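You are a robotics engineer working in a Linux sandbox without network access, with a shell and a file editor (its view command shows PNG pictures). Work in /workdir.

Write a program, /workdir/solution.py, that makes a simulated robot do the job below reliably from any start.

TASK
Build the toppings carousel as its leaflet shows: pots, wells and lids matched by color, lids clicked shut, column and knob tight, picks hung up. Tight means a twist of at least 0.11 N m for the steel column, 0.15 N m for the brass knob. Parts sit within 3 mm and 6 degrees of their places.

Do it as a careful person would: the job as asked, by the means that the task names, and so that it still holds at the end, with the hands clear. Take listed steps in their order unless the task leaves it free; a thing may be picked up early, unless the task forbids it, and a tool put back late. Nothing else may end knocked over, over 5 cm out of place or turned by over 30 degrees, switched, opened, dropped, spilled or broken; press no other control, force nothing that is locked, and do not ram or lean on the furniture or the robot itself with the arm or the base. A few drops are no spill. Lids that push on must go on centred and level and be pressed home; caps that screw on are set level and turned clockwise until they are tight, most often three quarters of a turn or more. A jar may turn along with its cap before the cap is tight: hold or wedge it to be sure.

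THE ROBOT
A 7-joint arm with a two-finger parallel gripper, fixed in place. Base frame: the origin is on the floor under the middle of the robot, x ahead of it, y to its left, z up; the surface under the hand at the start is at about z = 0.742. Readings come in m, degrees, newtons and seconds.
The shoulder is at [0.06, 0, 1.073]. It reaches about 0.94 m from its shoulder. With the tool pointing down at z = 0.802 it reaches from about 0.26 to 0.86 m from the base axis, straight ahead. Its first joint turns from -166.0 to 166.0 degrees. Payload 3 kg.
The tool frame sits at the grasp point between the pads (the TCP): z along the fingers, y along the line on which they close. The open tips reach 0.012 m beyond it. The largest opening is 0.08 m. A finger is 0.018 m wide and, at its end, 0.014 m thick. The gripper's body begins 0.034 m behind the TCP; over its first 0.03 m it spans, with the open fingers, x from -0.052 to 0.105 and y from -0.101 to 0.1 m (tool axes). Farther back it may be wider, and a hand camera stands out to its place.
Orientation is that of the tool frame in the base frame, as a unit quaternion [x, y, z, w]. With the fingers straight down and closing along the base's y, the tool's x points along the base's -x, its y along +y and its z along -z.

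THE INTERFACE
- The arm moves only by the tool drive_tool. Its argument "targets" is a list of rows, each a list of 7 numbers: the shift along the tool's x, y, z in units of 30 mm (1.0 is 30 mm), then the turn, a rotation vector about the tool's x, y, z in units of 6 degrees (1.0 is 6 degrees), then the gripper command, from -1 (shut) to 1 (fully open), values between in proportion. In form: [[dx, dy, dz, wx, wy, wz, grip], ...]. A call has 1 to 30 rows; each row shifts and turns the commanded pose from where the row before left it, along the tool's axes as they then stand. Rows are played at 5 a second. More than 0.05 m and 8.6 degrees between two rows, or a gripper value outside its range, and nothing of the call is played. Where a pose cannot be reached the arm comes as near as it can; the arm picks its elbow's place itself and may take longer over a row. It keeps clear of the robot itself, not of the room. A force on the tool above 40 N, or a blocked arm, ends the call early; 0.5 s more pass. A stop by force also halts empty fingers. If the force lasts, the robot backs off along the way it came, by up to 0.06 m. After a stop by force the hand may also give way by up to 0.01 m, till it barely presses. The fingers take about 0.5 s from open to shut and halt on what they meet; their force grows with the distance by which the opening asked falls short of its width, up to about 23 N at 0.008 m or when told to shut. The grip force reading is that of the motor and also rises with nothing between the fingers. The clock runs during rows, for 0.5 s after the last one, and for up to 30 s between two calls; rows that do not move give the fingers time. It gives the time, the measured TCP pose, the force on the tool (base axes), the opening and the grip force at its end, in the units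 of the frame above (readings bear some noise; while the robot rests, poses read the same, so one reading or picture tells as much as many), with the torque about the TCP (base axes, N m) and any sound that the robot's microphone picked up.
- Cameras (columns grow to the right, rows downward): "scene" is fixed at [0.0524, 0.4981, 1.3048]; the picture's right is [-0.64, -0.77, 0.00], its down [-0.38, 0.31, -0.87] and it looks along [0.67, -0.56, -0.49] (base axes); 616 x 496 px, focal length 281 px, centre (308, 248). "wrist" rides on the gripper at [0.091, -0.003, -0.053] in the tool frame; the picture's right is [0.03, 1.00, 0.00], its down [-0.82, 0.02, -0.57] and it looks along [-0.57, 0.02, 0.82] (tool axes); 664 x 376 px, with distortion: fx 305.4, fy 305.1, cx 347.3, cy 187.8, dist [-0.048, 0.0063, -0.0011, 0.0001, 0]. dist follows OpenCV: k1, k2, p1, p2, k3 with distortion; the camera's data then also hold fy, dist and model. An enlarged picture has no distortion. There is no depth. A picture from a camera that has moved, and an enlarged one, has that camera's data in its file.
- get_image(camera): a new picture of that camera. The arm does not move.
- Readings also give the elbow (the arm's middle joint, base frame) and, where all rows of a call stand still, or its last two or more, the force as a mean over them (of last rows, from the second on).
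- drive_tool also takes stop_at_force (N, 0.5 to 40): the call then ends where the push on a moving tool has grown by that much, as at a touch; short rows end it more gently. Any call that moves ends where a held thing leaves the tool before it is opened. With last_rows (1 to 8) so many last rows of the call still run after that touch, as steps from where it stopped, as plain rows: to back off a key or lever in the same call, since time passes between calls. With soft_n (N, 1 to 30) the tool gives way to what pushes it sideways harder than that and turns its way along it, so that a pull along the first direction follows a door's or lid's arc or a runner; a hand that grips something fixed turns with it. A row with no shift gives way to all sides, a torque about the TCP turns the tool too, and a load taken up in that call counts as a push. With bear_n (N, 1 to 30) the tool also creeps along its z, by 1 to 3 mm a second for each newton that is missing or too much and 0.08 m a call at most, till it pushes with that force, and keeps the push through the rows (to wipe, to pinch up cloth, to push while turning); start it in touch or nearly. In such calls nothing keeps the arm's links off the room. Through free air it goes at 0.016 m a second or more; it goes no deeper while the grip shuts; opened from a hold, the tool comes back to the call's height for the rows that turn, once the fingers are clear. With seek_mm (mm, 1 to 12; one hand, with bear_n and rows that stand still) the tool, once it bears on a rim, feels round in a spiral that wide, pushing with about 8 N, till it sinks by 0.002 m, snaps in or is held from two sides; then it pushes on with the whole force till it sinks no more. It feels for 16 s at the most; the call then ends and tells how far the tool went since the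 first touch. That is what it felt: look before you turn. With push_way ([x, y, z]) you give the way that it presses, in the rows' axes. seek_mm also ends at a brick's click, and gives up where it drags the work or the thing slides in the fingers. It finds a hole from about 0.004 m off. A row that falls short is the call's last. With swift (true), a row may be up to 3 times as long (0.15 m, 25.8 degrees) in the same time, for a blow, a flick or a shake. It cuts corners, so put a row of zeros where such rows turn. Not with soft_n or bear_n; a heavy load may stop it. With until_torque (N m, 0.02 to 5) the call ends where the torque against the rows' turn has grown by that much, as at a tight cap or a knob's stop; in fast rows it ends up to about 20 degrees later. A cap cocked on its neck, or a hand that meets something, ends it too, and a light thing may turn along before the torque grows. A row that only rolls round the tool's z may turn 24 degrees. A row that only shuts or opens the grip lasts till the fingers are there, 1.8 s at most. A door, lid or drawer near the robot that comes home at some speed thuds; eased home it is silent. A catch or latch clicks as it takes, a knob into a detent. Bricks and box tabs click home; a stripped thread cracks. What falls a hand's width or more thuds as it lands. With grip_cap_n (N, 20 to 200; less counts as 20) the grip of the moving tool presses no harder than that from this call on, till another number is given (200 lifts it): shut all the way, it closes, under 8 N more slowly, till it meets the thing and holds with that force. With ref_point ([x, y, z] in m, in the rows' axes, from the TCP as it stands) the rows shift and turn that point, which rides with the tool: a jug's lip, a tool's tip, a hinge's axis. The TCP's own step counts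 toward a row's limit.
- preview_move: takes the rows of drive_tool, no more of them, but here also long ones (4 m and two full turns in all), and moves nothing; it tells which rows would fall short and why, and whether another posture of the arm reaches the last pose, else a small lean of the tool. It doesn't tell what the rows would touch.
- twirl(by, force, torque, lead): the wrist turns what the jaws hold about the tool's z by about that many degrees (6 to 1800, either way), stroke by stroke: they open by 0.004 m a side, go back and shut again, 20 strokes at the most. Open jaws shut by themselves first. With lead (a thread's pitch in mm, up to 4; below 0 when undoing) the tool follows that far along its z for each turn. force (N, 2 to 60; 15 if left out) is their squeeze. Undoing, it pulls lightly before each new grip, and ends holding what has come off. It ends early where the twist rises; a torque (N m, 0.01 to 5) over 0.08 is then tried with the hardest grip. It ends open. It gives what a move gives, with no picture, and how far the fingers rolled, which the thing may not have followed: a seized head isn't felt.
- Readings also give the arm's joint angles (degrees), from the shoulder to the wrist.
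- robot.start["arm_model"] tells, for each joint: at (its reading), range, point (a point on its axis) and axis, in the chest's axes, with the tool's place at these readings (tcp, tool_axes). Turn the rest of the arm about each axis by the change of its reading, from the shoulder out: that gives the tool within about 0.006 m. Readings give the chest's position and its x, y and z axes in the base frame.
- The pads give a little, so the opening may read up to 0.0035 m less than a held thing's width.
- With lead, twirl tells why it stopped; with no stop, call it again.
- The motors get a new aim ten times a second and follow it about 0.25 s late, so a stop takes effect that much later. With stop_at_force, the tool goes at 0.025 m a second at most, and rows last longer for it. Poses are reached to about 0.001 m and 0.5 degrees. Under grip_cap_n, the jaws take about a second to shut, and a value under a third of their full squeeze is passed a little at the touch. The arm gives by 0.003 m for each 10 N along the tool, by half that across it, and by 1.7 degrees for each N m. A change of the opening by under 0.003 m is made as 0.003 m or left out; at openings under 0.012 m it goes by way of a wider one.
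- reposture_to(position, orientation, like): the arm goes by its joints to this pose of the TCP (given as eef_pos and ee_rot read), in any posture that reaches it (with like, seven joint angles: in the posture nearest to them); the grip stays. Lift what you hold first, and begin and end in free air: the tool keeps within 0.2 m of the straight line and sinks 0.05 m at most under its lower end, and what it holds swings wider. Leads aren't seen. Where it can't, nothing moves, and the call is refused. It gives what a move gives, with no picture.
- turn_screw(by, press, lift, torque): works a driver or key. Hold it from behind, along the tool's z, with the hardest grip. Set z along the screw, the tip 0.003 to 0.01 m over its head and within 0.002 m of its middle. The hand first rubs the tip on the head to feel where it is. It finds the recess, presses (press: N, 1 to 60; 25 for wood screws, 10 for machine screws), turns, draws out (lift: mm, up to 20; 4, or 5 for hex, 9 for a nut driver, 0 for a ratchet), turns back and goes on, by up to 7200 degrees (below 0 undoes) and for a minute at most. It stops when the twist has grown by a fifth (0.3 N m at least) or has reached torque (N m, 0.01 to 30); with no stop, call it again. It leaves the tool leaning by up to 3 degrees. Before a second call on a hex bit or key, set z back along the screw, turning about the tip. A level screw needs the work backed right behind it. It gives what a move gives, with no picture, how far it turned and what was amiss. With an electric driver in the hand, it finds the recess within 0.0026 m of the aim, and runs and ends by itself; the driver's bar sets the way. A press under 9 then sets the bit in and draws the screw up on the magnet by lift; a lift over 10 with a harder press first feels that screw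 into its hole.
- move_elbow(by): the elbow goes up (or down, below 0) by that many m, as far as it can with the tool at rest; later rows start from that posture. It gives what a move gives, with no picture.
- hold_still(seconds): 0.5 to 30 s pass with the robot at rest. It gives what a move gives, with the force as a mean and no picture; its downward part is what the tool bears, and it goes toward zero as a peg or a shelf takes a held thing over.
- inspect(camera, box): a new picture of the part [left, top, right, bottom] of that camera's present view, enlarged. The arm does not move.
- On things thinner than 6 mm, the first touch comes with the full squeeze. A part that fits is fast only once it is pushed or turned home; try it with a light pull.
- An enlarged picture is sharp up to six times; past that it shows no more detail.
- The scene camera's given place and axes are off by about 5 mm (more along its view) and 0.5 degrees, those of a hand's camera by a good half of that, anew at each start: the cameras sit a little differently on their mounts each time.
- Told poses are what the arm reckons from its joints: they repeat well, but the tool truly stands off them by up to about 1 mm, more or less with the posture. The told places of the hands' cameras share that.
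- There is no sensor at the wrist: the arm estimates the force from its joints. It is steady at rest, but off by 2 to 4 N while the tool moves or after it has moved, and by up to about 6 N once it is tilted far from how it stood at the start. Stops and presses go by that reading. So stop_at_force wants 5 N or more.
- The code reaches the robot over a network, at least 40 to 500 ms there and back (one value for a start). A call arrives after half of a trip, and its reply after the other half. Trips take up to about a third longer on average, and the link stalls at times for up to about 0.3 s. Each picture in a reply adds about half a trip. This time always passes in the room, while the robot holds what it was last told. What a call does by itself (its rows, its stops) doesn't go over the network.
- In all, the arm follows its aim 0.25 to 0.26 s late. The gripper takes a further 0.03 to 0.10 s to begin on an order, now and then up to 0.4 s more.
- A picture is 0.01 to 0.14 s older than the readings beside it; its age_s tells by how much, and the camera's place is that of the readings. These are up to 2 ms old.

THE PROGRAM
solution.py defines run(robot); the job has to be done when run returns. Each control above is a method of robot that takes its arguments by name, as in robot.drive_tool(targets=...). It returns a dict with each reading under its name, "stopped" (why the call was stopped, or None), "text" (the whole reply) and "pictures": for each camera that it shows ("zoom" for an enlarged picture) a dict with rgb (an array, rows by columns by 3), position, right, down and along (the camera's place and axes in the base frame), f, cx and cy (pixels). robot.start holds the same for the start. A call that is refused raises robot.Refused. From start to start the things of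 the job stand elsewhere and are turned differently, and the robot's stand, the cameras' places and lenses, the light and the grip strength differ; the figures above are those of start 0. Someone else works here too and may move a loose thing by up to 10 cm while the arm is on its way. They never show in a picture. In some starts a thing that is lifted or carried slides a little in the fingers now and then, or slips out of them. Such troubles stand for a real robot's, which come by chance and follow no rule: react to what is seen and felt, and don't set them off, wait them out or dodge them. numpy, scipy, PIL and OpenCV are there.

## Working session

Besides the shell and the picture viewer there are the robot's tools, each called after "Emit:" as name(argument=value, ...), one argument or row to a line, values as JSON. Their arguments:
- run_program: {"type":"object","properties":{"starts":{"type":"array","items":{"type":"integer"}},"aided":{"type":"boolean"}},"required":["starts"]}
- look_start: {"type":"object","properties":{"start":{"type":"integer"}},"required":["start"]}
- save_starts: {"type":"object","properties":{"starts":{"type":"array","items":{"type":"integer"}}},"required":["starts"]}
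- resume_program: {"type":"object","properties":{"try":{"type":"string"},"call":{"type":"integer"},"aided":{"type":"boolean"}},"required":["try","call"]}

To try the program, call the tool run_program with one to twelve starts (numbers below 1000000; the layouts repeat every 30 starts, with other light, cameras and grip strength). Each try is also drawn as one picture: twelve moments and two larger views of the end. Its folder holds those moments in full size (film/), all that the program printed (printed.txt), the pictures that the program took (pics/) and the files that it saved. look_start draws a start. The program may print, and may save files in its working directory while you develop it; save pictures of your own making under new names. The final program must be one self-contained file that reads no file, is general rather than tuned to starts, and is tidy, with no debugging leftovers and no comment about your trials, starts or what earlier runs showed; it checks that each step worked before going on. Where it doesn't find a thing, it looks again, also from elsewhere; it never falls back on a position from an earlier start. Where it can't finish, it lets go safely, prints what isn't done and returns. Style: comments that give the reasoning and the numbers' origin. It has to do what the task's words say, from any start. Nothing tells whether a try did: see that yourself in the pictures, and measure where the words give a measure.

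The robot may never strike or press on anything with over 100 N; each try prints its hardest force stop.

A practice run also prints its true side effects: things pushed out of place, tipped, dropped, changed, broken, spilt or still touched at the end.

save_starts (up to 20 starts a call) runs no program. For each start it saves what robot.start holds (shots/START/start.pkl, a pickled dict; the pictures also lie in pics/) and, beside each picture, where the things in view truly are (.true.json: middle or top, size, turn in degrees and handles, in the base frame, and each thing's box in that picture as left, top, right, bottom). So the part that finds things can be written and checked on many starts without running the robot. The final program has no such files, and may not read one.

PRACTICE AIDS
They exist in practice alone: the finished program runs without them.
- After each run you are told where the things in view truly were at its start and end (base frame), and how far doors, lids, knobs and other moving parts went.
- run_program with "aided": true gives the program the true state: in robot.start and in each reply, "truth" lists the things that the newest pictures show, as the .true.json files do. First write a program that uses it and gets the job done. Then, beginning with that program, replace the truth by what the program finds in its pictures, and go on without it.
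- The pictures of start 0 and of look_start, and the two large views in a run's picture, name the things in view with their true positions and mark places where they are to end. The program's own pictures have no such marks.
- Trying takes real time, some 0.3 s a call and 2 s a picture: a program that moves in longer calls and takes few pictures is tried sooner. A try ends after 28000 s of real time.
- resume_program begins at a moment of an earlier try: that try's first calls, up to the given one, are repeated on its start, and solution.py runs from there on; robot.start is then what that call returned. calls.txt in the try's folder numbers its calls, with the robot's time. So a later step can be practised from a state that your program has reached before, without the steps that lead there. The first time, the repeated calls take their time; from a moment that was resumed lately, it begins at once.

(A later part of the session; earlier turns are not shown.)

```bash
cd /workdir && cat src/p6_hands.py
```

```text
# ---------------------------------------------------------------- handling a part

class Hands(Bench):
    """Takes parts up, sets them down, and stands them up again after a fall."""

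    def __init__(self, robot):
        super().__init__(robot)
        self.held = None     # name of the part in the fingers
        self.bumped = set()  # parts at which the hand met something; they get the roomiest grip

    def opening_for(self, body, spare=0.014):
        return min(2 * GRIPS[body.kind][0] * MM * self.scale + spare, WIDEST)

    @staticmethod
    def grasp_pose(body, yaw, lean):
        """The tool's pose that holds a body: as deep as the fingertips may go."""
        _, height, floor = GRIPS[body.kind]
        if body.kind == "column" and body.fallen:  # nearer its middle, or its weight swings it
            height = 60
        if body.kind == "pot" and body.tilt > 135:  # nearer its bottom, or that meets the palm
            height = 18
        axes, contact = attitude(yaw, lean), body.up(height)
        lowest = body.span[0] if body.fallen else body.up(floor)[2]
        tips = TIP * np.cos(np.radians(lean)) + 9 * MM * abs(np.sin(np.radians(lean)))
        short = max(lowest + 1.3 * MM + tips - contact[2], 0) / np.cos(np.radians(lean))
        return contact - short * axes[:, 2], axes

    def choose_grasp(self, body, obstacles, enough=AMPLE):
        """(merit, yaw, lean) with which to take a part: the handiest lean that is good `enough`.

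        Over a fallen part the hand leans toward the top end, which leaves it most swing to
        stand it up, and with the camera uppermost, which then sees the part from the side.
        """
        yaws = bearing(body.foot) + np.arange(0, 360, 12)
        choices = [(yaws, lean)
                   for lean in (LEANS.get(body.kind, 0), 12, 22, 0, -12, -22, 30, -30, -40)]
        if body.fallen:  # the jaws may come a little askew, as they set it square
            choices = [(yaws if body.tilt > 170 else [angle_of(body.axis) + turn + skew], lean)
                       for skew in (0, 9, -9, 18, -18)[:1 if body.tilt > 170 else 5]
                       for less in range(0, 85, 4)
                       for turn, lean in ((0, less - 52), (180, 32 - less))]
        if body.kind == "pick":  # its point has to show
            choices = choices[::2] + choices[1::2]
        offers = []
        for yaws, lean in choices:
            offers += [(self.merit(obstacles, *self.grasp_pose(body, yaw, lean),
                                   self.opening_for(body)), yaw, lean) for yaw in yaws]
            if max(offers)[0] > enough:
                break
        return max(offers)

    def remeasure(self, name):
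        """Looks at a part again. Gives how far it is from where it was thought to be."""
        before = self.parts[name]
        body = self.sight(name, before)
        if body is None:
            self.lose(name)
            raise Trouble(f"the {name} is not where it was")
        self.parts[name] = body
        if body.kind in ("lid", "knob") and abs(body.axis[2]) > 0.99:  # from afar, ends look alike
            view, others = self.last_view, self.others(name)
            reverse = fit([view], body.swung(turned([180, 0, 0]), body.middle), others)
            if view.support(reverse, others) > view.support(body, others) + 0.05:
                self.parts[name] = reverse
                raise Trouble(f"the {name} lies the other way up")
        return apart(body.middle, before.middle)

    def grip(self, name, yaw, lean):
        """Shuts the fingers on a part. It is measured at each stage, as someone may move it."""
        arm, body = self.arm, self.parts[name]
        tcp, axes = self.grasp_pose(body, yaw, lean)
        clear = body.span[1] - tcp[2] + TIP + 0.008  # the fingertips just over its top
        arm.opening = self.opening_for(body)
        self.travel(tcp + UP * (clear + 0.04), axes)
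        self.remeasure(name)
        if body.fallen and body.tilt < 170:
            yaw += angle_of(self.parts[name].axis) - angle_of(body.axis)
        tcp, axes = self.grasp_pose(self.parts[name], yaw, lean)
        self.drive(arm.settle(tcp + UP * clear, axes))
        if self.remeasure(name) > (8 if body.fallen else 3) * MM:
            raise Trouble(f"the {name} moved")
        tcp, axes = self.grasp_pose(self.parts[name], yaw, lean)
        if arm.feel(tcp, axes, 5 * MM) > 3 * MM:
            self.bumped.add(name)
            raise Trouble("the hand met something")
        arm.jaws(0)
        if not self.spans(body):
            arm.jaws(self.opening_for(body))
            raise Trouble(f"the fingers missed the {name}")

    def spans(self, body):
        """Whether the opening is that of this part; the pads give by up to 3.5 mm."""
        return abs(self.arm.width + MM - self.opening_for(body, 0)) < 3.5 * MM

    def take(self, name):
        """Grips a part, notes how it sits in the fingers, and lifts it."""
        arm = self.arm
        merit, yaw, lean = self.choose_grasp(self.parts[name], self.obstacles(name),
                                             1.0 if name in self.bumped else AMPLE)
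        if merit < SCANT:
            raise Unreachable(f"no way to the {name}")
        if arm.askew > 45:
            self.park(bearing(self.parts[name].foot), yaw)
        self.grip(name, yaw, lean)
        body = self.parts.pop(name)
        load = body.in_frame(arm.tcp, arm.axes)
        # The jaws have centred it and set it square to them.
        square = Rotation.align_vectors([load.axis * [1, 0, 1]], [load.axis])[0].as_matrix()
        load = load.swung(square, load.pivot).shifted(-load.pivot * [0, 1, 0])
        # It still rests where it was, so its height is known. That fixes its size as this
        # picture shows it, and by that size later pictures tell its distance.
        view = arm.view(body.middle, body.bulk + 0.006, from_hand=True)
        load = fit([view], load, shift=(1, 0.3, 0.1), size=0.01)
        self.held, self.load = name, replace(load, kind=kind_of(name))
        lift = 0.056 * self.scale if body.kind == "handle" else 0.012  # a pick leaves its block
        stuck = arm.feel(arm.aim[0] + UP * lift, pace=5 * MM, force=12) > 5 * MM
        self.drive(stuck and f"the {name} is stuck")

    def check_load(self, pushed=False):
        """Measures the held part, which may have slid in the fingers. Tells whether it has."""
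        arm, load = self.arm, self.load
        view = arm.view(arm.tcp + arm.axes @ load.middle, load.bulk + 0.008, from_hand=True)
        others = [body.in_frame(arm.tcp, arm.axes) for body in self.others()]
        self.load = slid(view, load, others, pushed)
        return self.load is not load

    @property
    def slant(self):
        """The angle between the held part's axis and the tool's."""
        return 180 - self.load.tilt

    def carrying(self, foot, yaw, tilt=0.0):
        """The tool's pose that brings the held part's foot there, with its axis at that tilt."""
        lean = np.degrees(np.arctan2(-self.load.axis[0], -self.load.axis[2]))  # holds it upright
        axes = attitude(yaw, lean - np.copysign(tilt, lean + 10))
        sunk = (self.load.skin - self.load.foot) @ axes[2]  # a tilted part rests on its rim
        return foot - axes @ self.load.foot - UP * sunk.min(), axes

    def choose_yaw(self, pose_at, opening, yaws=range(0, 360, 6), roll=0, skipped=()):
        """(merit, yaw) of the best pose_at(yaw) that leaves room to `roll` on clockwise."""
        obstacles = self.obstacles(*skipped)
        return max(((min(self.merit(obstacles, *pose_at(yaw - turn), opening)
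                         for turn in np.linspace(0, roll, 1 + roll // 25)), yaw) for yaw in yaws),
                   default=(-1.0, 0))

    def release(self):
        """Lets go and draws the fingers off upwards."""
        arm = self.arm
        body = replace(self.load.from_frame(arm.tcp, arm.axes), scale=self.scale)
        self.parts[self.held], self.held, self.load = body, None, None
        arm.jaws(self.opening_for(body, LOOSE))
        self.drive(arm.move(at_height(arm.aim[0], body.span[1] + TIP + 0.015), pace=0.01))

    def free_spots(self, radius):
        """Bare places in easy reach, out of the carousel's way; the near ones first."""
        taken = ~self.top | (self.heights > 0.012)
        taken |= distances(self.parts["base"].foot) < SHAPES["turntable"].radius + 0.03
        for body in self.others():
            taken |= distances(body.middle) < (body.bulk if body.fallen else body.radius)
        room = ndimage.distance_transform_edt(~taken) * CELL - radius
        merit = 6 * np.minimum(room, 0.045) - distances(self.arm.tcp) - 9 * (abs(OUT - 0.57) > 0.16)
        for _ in range(3):
            spot = PLAN.reshape(-1, 3)[merit.argmax()]
            merit[distances(spot) < 0.08] = -np.inf
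            yield spot + UP * self.table

    def choose_rest(self):
        """Spot, yaw and tilt at which to let the held part go: upright, or so nearly that it
        rights itself, if the hand can swing that far. Else on its side and across the arm,
        so that the next grip can lean enough. A pick can only lie."""
        load = self.load
        tilts = (88, 70, 50) if load.kind == "pick" else (0, 6, 12, 90, 92, 94, 98, 106, 180)
        spots = list(self.free_spots(load.radius + 0.07 * (self.slant > 45)))
        for tilt in tilts:
            for spot in spots:
                yaws = range(0, 360, 12)
                if tilt > 45:
                    yaws = [yaw for yaw in yaws if abs(heading(yaw - bearing(spot))[0]) < 0.55]
                merit, yaw = self.choose_yaw(lambda yaw: self.carrying(spot, yaw, tilt),
                                             self.opening_for(load, LOOSE), yaws)
                if merit > 0:
                    return spot, yaw, tilt
        raise Trouble(f"no room to put the {self.held} down")

    def put_down(self):
        arm, name = self.arm, self.held
        spot, yaw, tilt = self.choose_rest()
        self.travel(*self.carrying(spot + UP * 0.02, yaw, tilt))
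        self.check_load()
        self.drive(arm.move(*self.carrying(spot + UP * 0.008, yaw, tilt)))
        arm.feel(*self.carrying(spot - UP * 0.002, yaw, tilt), force=6)
        self.release()
        body = self.parts[name]
        rest = min([0, *FALLEN.get(body.kind, ())], key=lambda rest: abs(rest - tilt))
        settling = turned(turn_of(righting(body.axis)) * (1 - rest / max(body.tilt, 1)))
        self.parts[name] = body.swung(settling, body.middle).resting(self.table)
```

```bash
cd /workdir && cat src/p7_job.py
```

```text
# ---------------------------------------------------------------- the job

class Builder(Hands):
    """Puts the parts together."""

    def __init__(self, robot):
        super().__init__(robot)
        self.slots = {}     # name: number of its well or hole
        self.seated = None  # the part that is in its place, but not yet fast or checked
        self.doubts = []    # what could not be confirmed

    # ---- the carousel as it stands

    def home(self, name):
        """Where a part belongs, as the part that bears it now stands."""
        bearer, height = self.parts[bearer_of(name)], SEATS[kind_of(name)].height
        foot = bearer.mark(self.slots[name], height) if name in self.slots else bearer.up(height)
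        return Body(kind_of(name), foot, np.eye(3), self.scale)

    def track(self, name, reach=0.012):
        """Measures a built part, and lets the others follow it. Tells whether it was seen."""
        body = self.sight(name, self.parts[name], reach)
        if body:
            self.parts[name] = body
        if body and body.kind != "pot":
            self.parts["base"] = replace(self.parts["base"], foot=at_height(body.foot, self.table))
            for rider in self.built[1:]:
                self.parts[rider] = replace(self.parts[rider], foot=self.home(rider).foot)
        return body is not None

    def find_carousel(self, point, yaw=0.0, upset=False):
        """Faces a point of the carousel and measures its place; it may have been pushed."""
        name = "turntable" if "turntable" in self.built else "base"
        offset = point - self.parts[name].foot
        for side in (None, 0, -90, 90):
            if side is not None:
                self.face(self.parts[name].middle, 0.38, side)
                self.track(name, 0.12)
            self.face(self.parts[name].foot + offset, 0.26, yaw)
            if self.track(name):
                if name == "turntable" and (upset or side is not None):  # it may have spun
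                    self.read_wells()
                    self.track(name)
                return
        raise Trouble("the carousel is not to be seen")

    def read_wells(self):
        """Tells the wells apart by the coloured rings round them."""
        view, turntable = self.last_view, self.parts["turntable"]
        ring = np.array([heading(angle) for angle in range(0, 360, 10)]) * 24.7 * MM * self.scale
        votes = np.array([[view.read(view.painted[colour], turntable.mark(k, 13.8) + ring).mean()
                           for k in range(5)] for colour in HUES])
        self.slots.update(zip(POTS, linear_sum_assignment(-votes)[1]))

    def sits_right(self, name):
        """Looks whether a part is in its place, from a second side if need be."""
        self.arm.opening = WIDEST
        yaw = np.clip(wrapped(yaw_of(self.arm.axes) - bearing(self.arm.tcp), 45), -80, 170)
        for side in (yaw, yaw - np.copysign(90, yaw - 45)):
            self.find_carousel(self.home(name).middle, side)
            home = self.home(name)
            body = self.sight(name, replace(home, kind=home.kind.replace("pick", "handle")),
                              0.006, least=0.55)
            if body and apart(body.foot, home.foot) < 3 * MM:
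                self.parts[name] = replace(body, kind=home.kind)
                return True
        return False

    # ---- fetching

    def clear_ground(self):
        """Moves aside the parts that the carousel would cover or put out of the hand's reach."""
        carousel = replace(self.parts["base"], kind="carousel")
        for name in ORDER[2:-3]:
            body = self.parts.get(name)
            if body is None:
                continue
            obstacles = np.vstack([carousel.skin, self.obstacles(*ORDER[:ORDER.index(name) + 1])])
            if (apart(body.foot, carousel.foot) < carousel.radius + body.radius + 0.015
                    or self.choose_grasp(body, obstacles)[0] < AMPLE):
                self.make_way(name)
                self.move_aside(name)

    def make_way(self, name):
        """Moves aside those loose neighbours that keep the hand from a part."""
        def reached(*without):
            return self.choose_grasp(body, self.obstacles(name, *without))[0] > 0

        body = self.parts[name]
        loose = [other for other in ORDER[:-3]
                 if other in self.parts and other not in (name, *self.built)]
        loose = sorted(loose, key=lambda other: apart(self.parts[other].middle, body.middle))[:4]
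        if not reached() and reached(*loose):
            for other in loose[::-1]:
                if reached(*set(loose) - {other}):
                    loose.remove(other)
            for other in loose:
                self.move_aside(other)

    def move_aside(self, name):
        with suppress(Unreachable):  # it may come free once others have gone
            self.take(name)
            self.put_down()

    def drag_turntable(self):
        """Draws the turntable nearer, with the shut fingers at the near wall of a well."""
        def hook():
            well = min((self.parts["turntable"].mark(k, 6.3) for k in range(5)), key=apart)
            return arm.chain.within_reach(well + UP * 0.016 + back * 0.011, axes)

        arm, way = self.arm, bearing(self.parts["turntable"].foot) + 180
        back, axes = heading(way), attitude(way, -45)  # the lean with the longest reach
        if min(self.merit(self.obstacles("turntable"), hook() + back * pull, axes, 0)
               for pull in (0, 0.025, 0.05)) < SCANT:
            raise Trouble("no room to draw the turntable nearer")
        arm.jaws(0)
        self.travel(hook() + UP * 0.09, axes)
        self.remeasure("turntable")
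        self.drive(arm.move(hook() + UP * 0.015, axes))
        arm.feel(hook(), axes, 3 * MM)
        arm.feel(arm.aim[0] + back * 0.05, axes, 5 * MM, force=15)
        self.drive(arm.move(arm.aim[0] + UP * 0.06, axes))
        self.lose("turntable")

    def choose_way_in(self, name):
        """(merit, yaw, height at which to let go) for bringing the held part to its place.
        A pick takes whichever free hole leaves most room, and may be let go early."""
        seat, opening = SEATS[kind_of(name)], self.opening_for(self.load, LOOSE)
        choices = [(self.slots.get(name), seat.short)]
        if name in PICKS:
            free = set(range(3)) - {self.slots[pick] for pick in PICKS if pick in self.built}
            choices = [(hole, short) for short in (0, 10, 20) for hole in free]
        offers = []
        for slot, short in choices:
            if name in PICKS:
                self.slots[name] = slot
            foot = self.home(name).up(short)
            offers.append((*self.choose_yaw(lambda yaw: self.carrying(foot, yaw), opening,
                                            roll=91 * (name in TWISTS)), short, slot))
            if max(offers)[0] > AMPLE:
                break
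        merit, yaw, short, slot = max(offers)
        if name in PICKS:
            self.slots[name] = slot
        return merit, yaw, short

    def fetch(self, name):
        """Takes a part, and takes it anew till it is held so that it can go into its place."""
        for enough in (MM, MM, SCANT, SCANT, SCANT):
            if not self.held:
                if name not in self.parts:
                    self.seek(name)
                self.make_way(name)
                try:
                    self.take(name)
                except Unreachable:
                    if name != "turntable":
                        raise
                    self.drag_turntable()
                    continue
            # A thread is started by rolling the wrist, so it has to lie on the tool's axis.
            if name in PICKS or self.slant < (4 if name in TWISTS else 45):
                best = abs(self.slant - LEANS.get(kind_of(name), 0)) < 2  # no grip would do better
                if self.choose_way_in(name)[0] > (SCANT if best or name in PICKS else enough):
                    return
            self.put_down()
        raise Trouble(f"no room to bring the {name} to its place")

    # ---- fitting

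    def missing(self, name):
        """How far the held part still is over its place, in mm of the outlines."""
        foot = self.arm.tcp + self.arm.axes @ self.load.foot
        return self.home(name).local(foot)[2] / MM

    def line_up(self, name):
        """Brings the held part just over the mouth of its place. Its bearer is measured from
        this very posture of the arm, so that the arm's own error drops out."""
        _, yaw, short = self.choose_way_in(name)
        mouth = SEATS[kind_of(name)].mouth
        tilt = max(self.slant - 42, 0)  # leaning further, the camera would look past the bearer
        self.travel(*self.carrying(self.home(name).up(mouth + 45), yaw, tilt))
        # The turntable fills the camera's view; its base was measured just before.
        if name != "turntable" and not self.track(bearer_of(name)):
            raise Trouble(f"the {bearer_of(name)} is not where it was")
        self.check_load()
        for gap in (15, 5, 5):
            self.drive(self.arm.settle(*self.carrying(self.home(name).up(mouth + gap), yaw)))
            if not self.check_load() and gap < 10:
                break
        return yaw, short

    def thread_catches(self, foot, yaw):
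        """Gives the held part a quarter turn on its stud, and tries it with a light pull."""
        arm = self.arm
        foot = at_height(foot, (arm.tcp + arm.axes @ self.load.foot)[2] - 0.7 * MM)
        self.drive(arm.follow([self.carrying(foot, yaw - turn) for turn in range(0, 92, 7)], 0.01))
        before = arm.tcp
        self.drive(arm.move(before + UP * 3 * MM, pace=MM))  # 10 N at most, as the arm gives
        caught = arm.tcp[2] - before[2] < 1.3 * MM
        arm.feel(before - UP * 2 * MM)
        return caught

    def insert(self, name):
        """Lowers the held part into its place by touch. Where it meets a rim it taps round in
        growing circles; rubbing round would swing it in the fingers."""
        arm, seat = self.arm, SEATS[kind_of(name)]
        yaw, short = self.line_up(name)
        hovers = short >= 10  # it is let go before it lands
        centre, taps, lowest = np.zeros(3), list(TAPS), seat.mouth
        while taps:
            aside = centre + turned(UP * yaw) @ taps.pop(0)
            home = self.home(name).shifted(aside)
            if aside.any():
                rise = max(self.missing(name), seat.mouth * (name in TWISTS)) + 2
                self.drive(arm.move(arm.aim[0] + UP * (rise - self.missing(name)) * MM))
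                self.drive(arm.settle(*self.carrying(home.up(rise), yaw)))
            arm.feel(*self.carrying(home.up(short if hovers else short - 7), yaw))
            self.drive()
            if abs(self.missing(name) - short) > 2.5:
                self.check_load(pushed=True)
            left = self.missing(name)
            if left < short - 5 and not hovers:
                raise Trouble(f"the {name} met no seat")
            if name in TWISTS:
                if left < short + 3 and self.thread_catches(home.foot, yaw):
                    return
            elif left < short + 2.5 or (left < seat.slides and len(taps) < len(TAPS) - 2):
                return
            if left < lowest - 3:
                centre, taps, lowest = aside, list(TAPS[1:]), left
        raise Trouble(f"the {name} does not go in")

    def click_shut(self, name):
        """Presses the lid's middle with the shut fingers, by steps of 5 N, till it clicks.
        The stiffest lid takes about 25 N (task text)."""
        arm = self.arm
        top = self.home(name).up(13) + UP * TIP
        yaw = self.choose_yaw(lambda yaw: (top + UP * 0.01, attitude(yaw)), 0)[1]
        arm.jaws(0)
        self.travel(top + UP * 0.01, attitude(yaw))
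        arm.feel(top - UP * 0.005)
        # A lid that stands high is cocked, and pressing would not mend that.
        for _ in range(12 * (arm.tcp[2] < top[2] + 4 * MM)):
            if "snap" in arm.heard or arm.reply["wrist_force"][2] > 32:
                break
            arm.move(arm.aim[0] - UP * 1.5 * MM, pace=MM)
        self.drive(arm.move(top + UP * 0.02))
        if "snap" not in arm.heard:
            self.seated = None
            raise Trouble(f"the {name} did not click")

    def borne_twist(self, body):
        """Turns on with the full grip. Gives the twist that the part bore: the drop of the
        reading as the jaws open. It is read at once, since the pads creep."""
        arm = self.arm
        arm.jaws(0)
        self.drive(arm.roll(8))
        loaded = arm.reply["torque"][2]
        arm.jaws(self.opening_for(body, LOOSE))
        return loaded - arm.reply["torque"][2]

    def screw_tight(self, name):
        """Screws a started part down till it has borne clearly more than the twist asked. That
        has to show three times, as the friction of the wrist can feign it once."""
        arm, body, asked = self.arm, self.parts[name], TWISTS[name]
        _, yaw = self.choose_yaw(lambda yaw: self.grasp_pose(body, yaw, 0), self.opening_for(body),
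                                 range(0, 360, 15), roll=130, skipped=[name])  # a stroke of twirl
        self.grip(name, yaw, 0)
        borne = [0.0] * 3
        for _ in range(7):
            before = arm.tcp
            stopped = arm.note(self.robot.twirl(by=360 if borne[-2] > asked / 2 else 1080, force=30,
                                                torque=asked + 0.05, lead=PITCH))
            self.parts[name] = self.parts[name].shifted(UP * (arm.tcp - before)[2])
            arm.jaws(self.opening_for(body, LOOSE))
            if "hold nothing" in stopped:
                raise Trouble(f"the fingers lost the {name}")
            if arm.joints[6] > -20:  # back from the wrist's stop, along the last stroke
                self.drive(arm.roll(-100))
            # A weak grip slips before twirl stops, so near the seat the twist is measured anyway.
            if self.home(name).local(self.parts[name].foot)[2] < (5 if stopped else 3.5) * MM:
                twists = []
                while len(twists) < 3 or len(twists) < 10 and np.mean(twists) > 0.03:
                    twists.append(self.borne_twist(body))
                    borne = sorted(borne + twists[-1:])
                    if borne[-3] > 1.15 * asked:
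                        return
        if borne[-3] < 0.75 * asked:
            raise Trouble(f"the {name} does not get tight")
        if borne[-3] < asked:
            self.doubts.append(f"the {name} bore only {borne[-3]:.2f} N m")

    def mount(self, name):
        """One step of the leaflet. After a mishap it goes on from where things stand."""
        if self.seated != name:
            if name == "turntable":
                self.clear_ground()
            self.fetch(name)
            self.arm.heard = ""
            self.insert(name)
            self.seated = name
            self.release()
        if kind_of(name) == "lid" and "snap" not in self.arm.heard:
            self.click_shut(name)
        if name in TWISTS:
            self.screw_tight(name)
        if not self.sits_right(name):
            self.lose(name)
            raise Trouble(f"the {name} does not sit right")
        if name == "turntable":
            self.read_wells()
        self.built.append(name)
        self.seated = None

    # ---- mishaps

    def back_off(self):
        """Lifts the hand from wherever it was stopped. A part that is stuck is let go, as
        pulling harder would lift the carousel."""
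        arm = self.arm
        arm.stay(3)
        if self.load and arm.width < 3 * MM:
            self.last_at[self.held], self.held, self.load = arm.tcp, None, None
        if arm.tcp[2] < self.table + 0.25:
            goal = arm.chain.within_reach(arm.aim[0] + UP * 0.06, arm.axes)
            if arm.feel(goal, pace=5 * MM, force=10) > 0.01 and self.load and "force" in arm.stopped:
                self.release()

    def recover(self, name, attempt):
        """Frees the hand, and finds out how everything stands."""
        self.back_off()
        if self.load and (self.held not in PICKS or attempt > 2):  # for a fresh grip
            self.check_load(pushed=True)
            self.put_down()
        self.find_carousel(self.parts["base"].middle, upset=True)
        view = self.last_view
        for pot, lid in zip(POTS, LIDS):  # a falling part may knock a pot out of its well
            if (pot in self.built and lid not in (*self.built, self.seated) and not self.held
                    and view.support(self.parts[pot], self.others(pot)) < 0.3
                    and not self.sits_right(pot)):
                self.built.remove(pot)
                self.lose(pot)
        if not self.held and name not in self.parts:
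            near = apart(self.last_at[name], self.parts["base"].foot) < 0.1
            there = near and (name not in PICKS or name in self.slots) and self.sits_right(name)
            # What has fallen into its place is put in anew, but for the ring, which is too deep.
            self.seated = name if there and name in (self.seated, "ring") else None
        for part in ORDER:
            if part not in self.parts and not self.held:
                self.seek(part)

    @property
    def left(self):
        return [name for name in ORDER if name not in self.built]

    def build(self):
        self.take_stock()
        mishaps, upset = [], False
        while self.left:
            try:
                if upset:
                    self.recover(mishaps[-1], mishaps.count(mishaps[-1]))
                upset, name = False, self.left[0]
                self.mount(name)
            except (Trouble, self.robot.Refused) as trouble:
                print(f"Mishap: {trouble}.")
                mishaps, upset = mishaps + [name], True
                if mishaps.count(name) == TRIES:
                    raise Trouble(f"the {name} failed {TRIES} times") from None
        # Later steps may have upset what only stands or hangs. A lid tells for its pot too.
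        self.doubts += [f"the {name} is not seen in its place"
                        for name in LIDS + PICKS[:-1] if not self.sits_right(name)]

    def stand_clear(self):
        """Ends with empty fingers, high over the table."""
        self.back_off()
        for _ in range(3):
            with suppress(Trouble):
                if self.load:
                    self.put_down()
        self.arm.jaws(WIDEST)
        self.load = None
        self.park(bearing(self.arm.tcp), bearing(self.arm.tcp))


def run(robot):
    builder = Builder(robot)
    for stage in (builder.build, builder.stand_clear):
        try:
            stage()
        except (Trouble, robot.Refused) as trouble:
            print(f"Stopped: {trouble}.")
    undone = builder.left + builder.doubts
    print(f"Not done: {', '.join(undone)}." if undone else "The carousel is built.")
```

```bash
cd /workdir && cat src/p5_bench.py src/p3_table.py
```

```text
# ---------------------------------------------------------------- moving and looking

AMPLE = 2 * MM   # room round the hand that needs no bettering
SCANT = -3 * MM  # the least that may do, as the hand's boxes are rounded outwards
LOOSE = 8 * MM   # how much wider than a part the jaws open to let it go


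class Bench:
    """Knows what stands where, moves the hand clear of it all, and looks for the parts."""

    def __init__(self, robot):
        self.robot, self.arm = robot, Arm(robot)
        self.table, self.scale = TABLE_ABOUT, 1.0
        self.parts = {}                     # name: body, as last seen
        self.last_at = {}                   # name: place, for parts that have gone missing
        self.built = ["base"]               # names of those that are in their places
        self.last_view = None
        self.heights = np.zeros(OUT.shape)  # of everything else on the table
        self.top = np.zeros(OUT.shape, bool)
        self.clutter = np.zeros((0, 3))
        self.load = None                    # the held body, in the tool's frame

    # ---- keeping clear

    def others(self, *skipped):
        return [body for name, body in self.parts.items() if name not in skipped]

    def obstacles(self, *skipped):
        return np.vstack([self.clutter] + [body.skin for body in self.others(*skipped)])

    def room(self, obstacles, tcp, axes, opening, load=None):
        """The hand's distance from the obstacles, and from the table but for the fingers."""
        boxes = [*HAND, *(np.sort(box, 0) for box in finger_boxes(opening))]
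        if load:
            boxes.append([load.skin.min(0), load.skin.max(0)])
        low, high = np.array(boxes).transpose(1, 0, 2)
        bottoms = tcp[2] + np.minimum(low * axes[2], high * axes[2]).sum(1)
        points = (obstacles - tcp) @ axes
        points = points[((points > low.min(0) - 0.03) & (points < high.max(0) + 0.03)).all(1)]
        out = np.maximum(low[:, None] - points, points - high[:, None])
        gaps = np.linalg.norm(out.clip(0), axis=2) + out.max(2).clip(max=0)
        return min(gaps.min(initial=0.03), bottoms[:len(HAND)].min() - self.table)

    def arm_room(self, obstacles, angles):
        """The forearm's distance from the obstacles and the table."""
        balls = self.arm.chain.forearm(angles)
        return min(cdist(balls, obstacles).min(initial=1), balls[:, 2].min() - self.table) - FOREARM

    def merit(self, obstacles, tcp, axes, opening):
        """How good a pose is: its room, as far as that matters; -1 where it's out of reach."""
        room = min(self.room(obstacles, tcp, axes, opening), 0.014)
        angles = self.arm.chain.posture(tcp, axes) if room > -0.005 else None
        if angles is None or self.arm.chain.posture(tcp + 0.06 * UP, axes) is None:
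            return -1.0
        room = min(room, self.arm_room(obstacles, angles))
        # Of poses with like room, that with the least rolling wins.
        return room - abs(room * (angles[6] - self.arm.joints[6])) / 800

    def drive(self, stopped=None):
        """Checks that a move has met nothing and lost nothing."""
        if self.load and (self.arm.width < 3 * MM or "left the" in self.arm.stopped):
            raise Trouble("it slipped out of the fingers")
        if stopped:
            raise Trouble(stopped)

    def passage(self, obstacles, tcp, axes):
        """The lowest place over this one where hand, load and forearm pass well clear."""
        arm = self.arm
        hang = -(self.load.skin @ axes[2]).min() if self.load else 0
        tcp = at_height(tcp, max(tcp[2], self.table + max(hang, TIP) + 0.02))
        while True:
            if self.room(obstacles, tcp, axes, max(arm.opening, arm.width), self.load) > 0.018:
                angles = arm.chain.posture(tcp, axes)
                if angles is None or self.arm_room(obstacles, angles) > 0.018:
                    return tcp
            tcp = tcp + 0.01 * UP

    def route(self, tcp, axes, or_higher):
        """Poses up, round the shoulder and down, no higher than what stands between asks."""
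        arm, obstacles = self.arm, self.obstacles()
        ends = []
        for place, turn, roll in ((*arm.aim, arm.joints[6]), (tcp, axes, arm.chain.range[6].mean())):
            way = bearing(place)
            yaw = way - wrapped(way - yaw_of(turn), roll)  # the last joint can't go all round
            ends.append((np.array([way, apart(place), place[2], yaw]), turned(-UP * yaw) @ turn))
        (first, lean), (last, last_lean) = ends
        bend = turn_of(lean.T @ last_lean)
        count = max(apart(arm.tcp, tcp) / 0.028, abs(last - first)[3] / 7, np.linalg.norm(bend) / 7)
        places, turns = [], []
        for share in np.linspace(0, 1, int(count) + 2):
            way, out, z, yaw = first + (last - first) * share
            places.append(SHOULDER + heading(way) * out + UP * z)
            turns.append(turned(UP * yaw) @ lean @ turned(bend * share))
        for _ in range(3):  # rising may cost reach, and drawing in may ask for more rising
            wanted = np.array([self.passage(obstacles, *pose) for pose in zip(places, turns)])
            z = ndimage.maximum_filter1d(wanted[:, 2], 3)
            wanted[:, 2] = np.minimum(np.maximum.accumulate(z), np.maximum.accumulate(z[::-1])[::-1])
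            places = [arm.chain.within_reach(*pose) for pose in zip(wanted, turns)]
            if np.allclose(places, wanted):
                break
        poses = list(zip(places, turns))
        goal = self.passage(obstacles, tcp, axes) if or_higher else tcp
        goal = arm.chain.within_reach(goal, axes), axes
        # A row at rest at each corner keeps the arm from cutting it.
        return [poses[0], *poses, poses[-1], goal, goal]

    def travel(self, tcp, axes, or_higher=False):
        """Goes to a pose. Where the elbow has whirled round on the way, or has wandered while
        the forearm has little room, the arm sets out anew."""
        arm = self.arm
        stopped = arm.follow(self.route(tcp, axes, or_higher), 0.03)
        cramped = self.arm_room(self.obstacles() + 0.06 * UP, arm.joints) < 0  # as it sinks on
        if stopped == "out of reach" or not stopped and arm.askew > (5 if cramped else 100):
            self.park(bearing(tcp), yaw_of(axes))
            stopped = arm.follow(self.route(tcp, axes, or_higher), 0.03)
        self.drive(stopped)

    def face(self, point, distance, yaw=0.0, lean=0.0):
        """Brings a point into the camera's middle, or as near to that as the arm reaches.
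        `yaw` counts from straight outwards."""
        axes = attitude(bearing(point) + yaw, lean)
        tcp = self.arm.chain.within_reach(self.arm.facing(point, axes, distance), axes)
        self.travel(tcp, axes, or_higher=True)

    def park(self, way, yaw):
        """Goes high over the table in that direction, and brings the elbow up again.
        At 0.6 m out the upper arm leans ahead, so that the elbow stays where it is put."""
        arm, now = self.arm, bearing(self.arm.tcp)
        here, there = (SHOULDER + heading(a) * 0.6 + UP * (self.table + 0.35) for a in (now, way))
        self.drive(arm.follow(self.route(here, attitude(now), True), 0.03))
        like = arm.chain.posture(there, attitude(yaw))
        if like is not None:
            self.drive(arm.note(self.robot.reposture_to(
                position=there.tolist(), like=like.tolist(),
                orientation=Rotation.from_matrix(attitude(yaw)).as_quat().tolist())))

    # ---- finding the parts

    def sweep(self, ways, rings=((0.38, 0.32, -15), (0.66, 0.28, -10))):
        """Whole pictures in these directions, on rings (radius, height, lean) round the robot."""
        views, ways = [], sorted(ways, key=lambda way: way * -bearing(self.arm.tcp))
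        self.arm.jaws(WIDEST)
        for out, height, lean in rings:
            for way in ways:
                self.travel(SHOULDER + heading(way) * out + UP * (self.table + height),
                            attitude(way, lean), or_higher=True)
                views.append(self.arm.view())
            ways.reverse()
        return views

    def calibrate(self):
        """Finds the base. Views of it from all round give the camera's true seat, the table's
        height and the kit's size. Gives the whole pictures taken on the way."""
        arm = self.arm
        views = self.sweep((-50, -17, 17, 50), rings=[(0.45, 0.32, -10)])
        colours = np.vstack([view.blurred[60:250:4, 150:500:4].reshape(-1, 3) for view in views])
        tints = colours / colours[:, 1:2]
        for reach in (1, 0.2, 0.1, 0.05):  # closes in on the commonest tint
            arm.camera.white = np.median(tints[abs(tints - arm.camera.white).max(1) < reach], 0)
        sizes = [Body("base", UP * self.table, np.eye(3), scale)
                 for scale in np.arange(0.88, 1.13, 0.03)]
        offers = Survey(views, self.table).candidates("grey", sizes, OUT < 0.85, 8, 4 * MM)
        for _, base in sorted(offers, key=lambda offer: -offer[0])[:3]:
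            close = []
            for yaw, lean, distance in CALIBRATION_VIEWS:
                self.face(base.middle, distance, yaw, lean)
                close.append(arm.view(base.middle, 0.075))
                if len(close) == 1:
                    bodies = [replace(size, foot=base.foot) for size in sizes]
                    base = fit(close, snap(close, bodies, grid(0.02, 0.002), 0.002)[0], size=0.05)
                else:
                    if len(close) == 2:  # one view can't tell near and small from far and large
                        eye = close[0].eye
                        bodies = [replace(base, foot=eye + k * (base.foot - eye), scale=k * base.scale)
                                  for k in np.arange(0.86, 1.15, 0.01)]
                        base = snap(close[1:], bodies, grid(0.008, 0.002), 0.002)[0]
                    base = fit(close, base, shift=(8, 8, 8), size=0.05, mount=True,
                               reaches=(9, 6, 4, 2.5, 1.2))
                if close[-1].support(base) < 0.35:
                    break
            else:
                for _ in range(2):
                    base = fit(close + views, base, shift=(8, 8, 8), size=0.05, mount=True)
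                self.parts["base"], self.table, self.scale = base, base.foot[2], base.scale
                return views
            arm.camera.mount = np.zeros(6)
        raise Trouble("the base is not to be seen")

    def poses(self, name, fallen=False):
        """Lists of the poses in which a part may rest on the table."""
        body = Body(kind_of(name), UP * self.table, np.eye(3), self.scale)
        groups = [spins(body, 4 * MM)]
        if body.kind == "pick":
            groups = [[replace(body, kind="handle").shifted(UP * 5.5 * MM * self.scale)]]
        for tilt in FALLEN.get(body.kind, ()) if fallen else ():
            down = body.swung(turned([0, tilt, 0]), body.middle).resting(self.table)
            groups.append(spins(down, 4 * MM) if tilt == 180 else
                          [down.swung(turned(UP * yaw), down.middle) for yaw in range(0, 360, 8)])
        return groups

    def survey(self, views, names, near, reach, fallen):
        """Looks for these parts in whole pictures."""
        survey = Survey(views, self.table)
        found = survey.identify({name: self.poses(name, fallen) for name in names}, near, reach,
                                self.others(*names))
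        for name in names:
            self.last_at[name] = self.parts.pop(name).middle if name in self.parts else near
        self.parts.update(found)
        return survey

    def take_stock(self):
        """Finds all parts, and maps what else stands on the table."""
        views = self.calibrate()
        base = self.parts["base"].foot
        for ways, fallen in (((-42, -14, 14, 42), False), ((-60, -28, 0, 28, 60), True)):
            views += self.sweep(bearing(base) + np.array(ways))
            missing = [name for name in PAINTS if name not in self.parts]
            survey = self.survey(views, missing, base, 0.9 if fallen else 0.62, fallen)
            if len(self.parts) == len(PAINTS):
                self.top, self.heights = survey.top, survey.heights(self.others())
                return self.chart()
        raise Trouble("not found: " + ", ".join(name for name in PAINTS if name not in self.parts))

    def chart(self):
        """Turns the heights of all that is no part into points for `room`."""
        for body in self.others():
            if body.kind == "handle":  # the picks hide their block from the survey
                block, away = body.up(54)[2] - self.table, distances(body.foot)
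                self.heights[(away < 0.022) | (away < 0.05) & (self.heights > block)] = block
        self.clutter = np.vstack([
            PLAN[tall] + np.outer(self.table + self.heights[tall] - drop, UP)
            for drop in np.arange(0, 0.2, 0.03)
            for tall in [(self.heights > drop + 0.012) & (OUT < 1.02)
                         & (np.indices(OUT.shape).sum(0) % 2 == 0)]])

    def lose(self, name):
        self.last_at[name] = self.parts.pop(name).middle

    def seek(self, name):
        """Looks for a missing part: round about, on top of the others, all over the table."""
        def shown(part):
            if part not in self.parts:
                return [0.0]
            return [view.support(self.parts[part], self.others(part)) for view in views]

        near, views = self.last_at[name], []
        self.arm.jaws(WIDEST)
        for yaw, lean in ((0, -15), (-70, 0), (70, 0), (160, 0)):
            self.face(at_height(near, self.table), 0.36, yaw, lean)
            views.append(self.arm.view())
        # A falling part may have shoved its neighbours, and picks move with their block.
        shoved = {other: body for other, body in self.parts.items() if other not in self.built
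                  and apart(body.middle, near) < 0.15 and max(shown(other)) < 0.45}
        survey = self.survey(views, [name, *shoved], near, 0.22, True)
        self.parts = {**shoved, **self.parts}
        # Such views show 0.5 to 0.8 of a part's edges, and up to 0.5 of a false match's.
        sure = np.mean(shown(name))
        if sure < 0.55:
            model = Body(kind_of(name), near, np.eye(3), self.scale)
            score, body = survey.perched(model, PAINTS[name], near, self.others(name))
            if score > max(0.5, sure + 0.1):
                self.parts[name] = body
        if name not in self.parts:
            views += self.sweep(bearing(near) + np.array([-45, -15, 15, 45]))
            self.survey(views, [name], near, 0.9, True)
        self.chart()
        if name not in self.parts:
            raise Trouble(f"the {name} is not to be seen")

    def sight(self, name, body, reach=0.012, least=0.4):
        """Measures a part that should be within `reach` of `body`. None unless the picture
        shows that share of its edges."""
        arm, others = self.arm, self.others(name)
        if self.load:
            others.append(self.load.from_frame(arm.tcp, arm.axes))
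        view = self.last_view = arm.view(body.middle, body.bulk + reach - 0.005)
        step = max(1.2 * MM, reach / 40)
        body = snap([view], spins(body, 1.3 * step), grid(reach, step), step, others)[0]
        body = fit([view], body, others, reaches=(3, 2, 1.2, 0.7, 0.5))
        return body if view.support(body, others) > least else None


# ---------------------------------------------------------------- searching the table

CELL = 5 * MM
PLAN = np.stack(np.meshgrid(np.arange(-0.3, 1.1, CELL), np.arange(-1.0, 1.0, CELL), [0.0],
                            indexing="ij"), -1)[:, :, 0]  # all that the hand may come near


def distances(point):
    return np.hypot(PLAN[..., 0] - point[0], PLAN[..., 1] - point[1])


OUT = distances(SHOULDER)


def core_of(body):
    return np.array([body.up(height) for height in np.linspace(*CORES[body.kind], 3)])


class Survey:
    """Whole pictures from several places, laid over a plan of the table."""

    def __init__(self, views, table):
        self.views, self.table = views, table
        self.bare_masks = [ndimage.binary_dilation(view.bare, iterations=2) for view in views]
        share = self.share(self.bare_masks, [table], OUT < 1.1)
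        self.seen, self.bare = share >= 0, share > 0.2
        labels, count = ndimage.label(share > 0.5)
        if not count:
            raise Trouble("no table in sight")
        cells = np.argwhere(labels == np.bincount(labels[labels > 0]).argmax())
        cells = cells[:, ::-1].astype(np.int32)
        top = cv2.fillConvexPoly(np.zeros(OUT.shape, np.uint8), cv2.convexHull(cells), 1)
        self.top = ndimage.binary_erosion(top, iterations=3)  # the table, without the floor

    def share(self, masks, heights, area):
        """How often the spots at those heights over each cell fall into their view's mask;
        -1 where no view shows them."""
        hits, seen = np.zeros((2, *OUT.shape))
        for z in heights:
            points = PLAN[area] + UP * z
            for view, mask in zip(self.views, masks):
                shown = view.shows(points)
                hits[area] += shown & view.read(mask, points)
                seen[area] += shown
        return np.where(seen > 0, hits / np.maximum(seen, 1), -1)

    def blotches(self, paint, body, area, count):
        """The likeliest places for such a body: its paint shows there, with bare table about."""
        area = area & self.top & ndimage.binary_dilation(~self.bare, iterations=3)
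        share = self.share([view.painted[paint] for view in self.views], core_of(body)[:, 2], area)
        heat = (ndimage.gaussian_filter(share.clip(0), 0.6 * body.radius / CELL)
                * ndimage.gaussian_filter(self.bare * 1.0, (body.radius + 0.02) / CELL) ** 0.5)
        peaks = area & (heat > 0.08) & (heat == ndimage.maximum_filter(heat, 9))
        return PLAN[peaks][np.argsort(-heat[peaks])[:count]]

    def candidates(self, paint, poses, area, count, step=2 * MM):
        """(score, body) for the best of these poses at each blotch, judged by its edges in the
        four nearest views that show it, and by its paint in all of them."""
        found, radius, core = [], poses[0].radius, core_of(poses[0])
        shifts = grid(0.008 + 0.45 * radius + apart(core[0], core[1]), step)
        for place in self.blotches(paint, poses[0], area, count):
            around = place + UP * core[1, 2] + grid(radius, 0.7 * radius)
            views = sorted((view for view in self.views if view.shows(around).mean() > 0.7),
                           key=lambda view: np.linalg.norm(view.eye - around[0]))
            if views:
                bodies = [pose.shifted(at_height(place - core_of(pose)[1], 0)) for pose in poses]
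                body, likeness = snap(views[:4], bodies, shifts, step)
                if likeness > 0.3:
                    body = fit(views[:4], body, reaches=(3, 2, 1))
                    edges = np.mean([view.support(body) for view in views[:4]])
                    worn = np.mean([view.wears(body, paint) for view in views])
                    doubt = 1 + 0.3 / len(views)
                    found.append((edges * min(0.3 + worn, 1) / doubt, body))
        return found

    def identify(self, poses, near, reach, known=()):
        """Finds the parts named in `poses` (name: lists of poses that are alike in height).
        The surest and nearest matches come first and keep the others off their ground."""
        area = (distances(near) < reach) & (OUT < 0.97)
        found, big = {}, [name for name in poses if name in ("base", "turntable")]
        for names in (big, [name for name in poses if name not in big]):
            for body in (*known, *found.values()):  # the turntable's wells look like lids
                area = area & (distances(body.middle) > body.radius)
            offers = [(score * (1 - 0.3 * apart(body.middle, near)), name, body)
                      for name in names for group in poses[name]
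                      for score, body in self.candidates(PAINTS[name], group, area,
                                                         5 if len(group) > 15 else 16)]
            self.offers = getattr(self, "offers", []) + offers  #DEV
            for score, name, body in sorted(offers, key=lambda offer: -offer[0]):
                if score > 0.3 and name not in found and all(
                        apart(body.middle, other.middle) > 0.9 * (body.radius + other.radius)
                        for other in (*found.values(), *known)
                        if other.span[0] < body.span[1] or other.kind == body.kind):
                    found[name] = body
                    self.scores = {**getattr(self, "scores", {}), name: score}  #DEV
        return found

    def perched(self, body, paint, near, known):
        """(score, body) for the best match of a part that rests on known ones, at any tilt."""
        step = 3 * MM
        spots = (grid(0.16, step)[:, None] + at_height(near, self.table)
                 + np.outer(np.arange(step, 0.18, step), UP)).reshape(-1, 3)
        skin = KDTree(np.vstack([other.skin for other in known]))
        gaps = skin.query(spots, distance_upper_bound=body.bulk)[0]
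        least = min(body.radius, body.height / 2) - step
        spots = spots[(gaps > least) & (gaps < body.bulk) & (spots[:, 2] > self.table + least)]
        spots = spots[~np.any([other.shape.holds(other.local(spots)) for other in known], 0)]
        worn = np.mean([view.read(ndimage.binary_dilation(view.painted[paint], iterations=3), spots)
                        for view in self.views], 0)
        spots = spots[worn > 0.7]
        # Directions on a golden spiral, about 12 degrees apart. The ring has no upper side.
        rises = np.linspace(0 if body.kind == "ring" else -1, 1, 260)
        turns = [turned(UP * 137.5 * k) @ turned([0, np.degrees(np.arccos(rise)), 0])
                 for k, rise in enumerate(rises)]
        found = [(0.0, body)]
        blocks = np.unique(spots // 0.05, axis=0, return_inverse=True)[1].ravel()
        for block in np.argsort(-np.bincount(blocks))[:20]:  # within one, its outline looks alike
            guess, middle = body, spots[blocks == block].mean(0)
            for swings in (turns, map(turned, grid(12, 3))):
                bodies = [guess.swung(swing, guess.middle).shifted(middle - guess.middle)
                          for swing in swings]
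                guess = snap(self.views, bodies, spots[blocks == block] - middle, step)[0]
            guess = fit(self.views, guess, known, (3, 3, 3), (8, 8, 8), reaches=(3, 2, 1.5, 1))
            found.append((np.mean([view.support(guess, known) for view in self.views]), guess))
        self.offers = found  #DEV
        return max(found, key=lambda offer: offer[0])

    def heights(self, bodies):
        """How high things stand on each cell, leaving out these bodies.

        A spot in the air is empty if bare table shows through it, or if most views have only
        the known bodies there. Things stand on the table, so the lowest empty spot counts.
        """
        heights = np.zeros(OUT.shape)
        strange = [~(view.covered(bodies) | bare) for view, bare in zip(self.views, self.bare_masks)]
        solid = (self.top | (OUT > 0.7)) & ~self.bare
        for z in np.arange(0, 0.2, 0.01):
            solid &= self.share(strange, [self.table + z], solid) > 0.5
            solid &= self.share(self.bare_masks, [self.table + z], solid) <= 0.2
            heights[solid] = z + 0.005
        return heights
```

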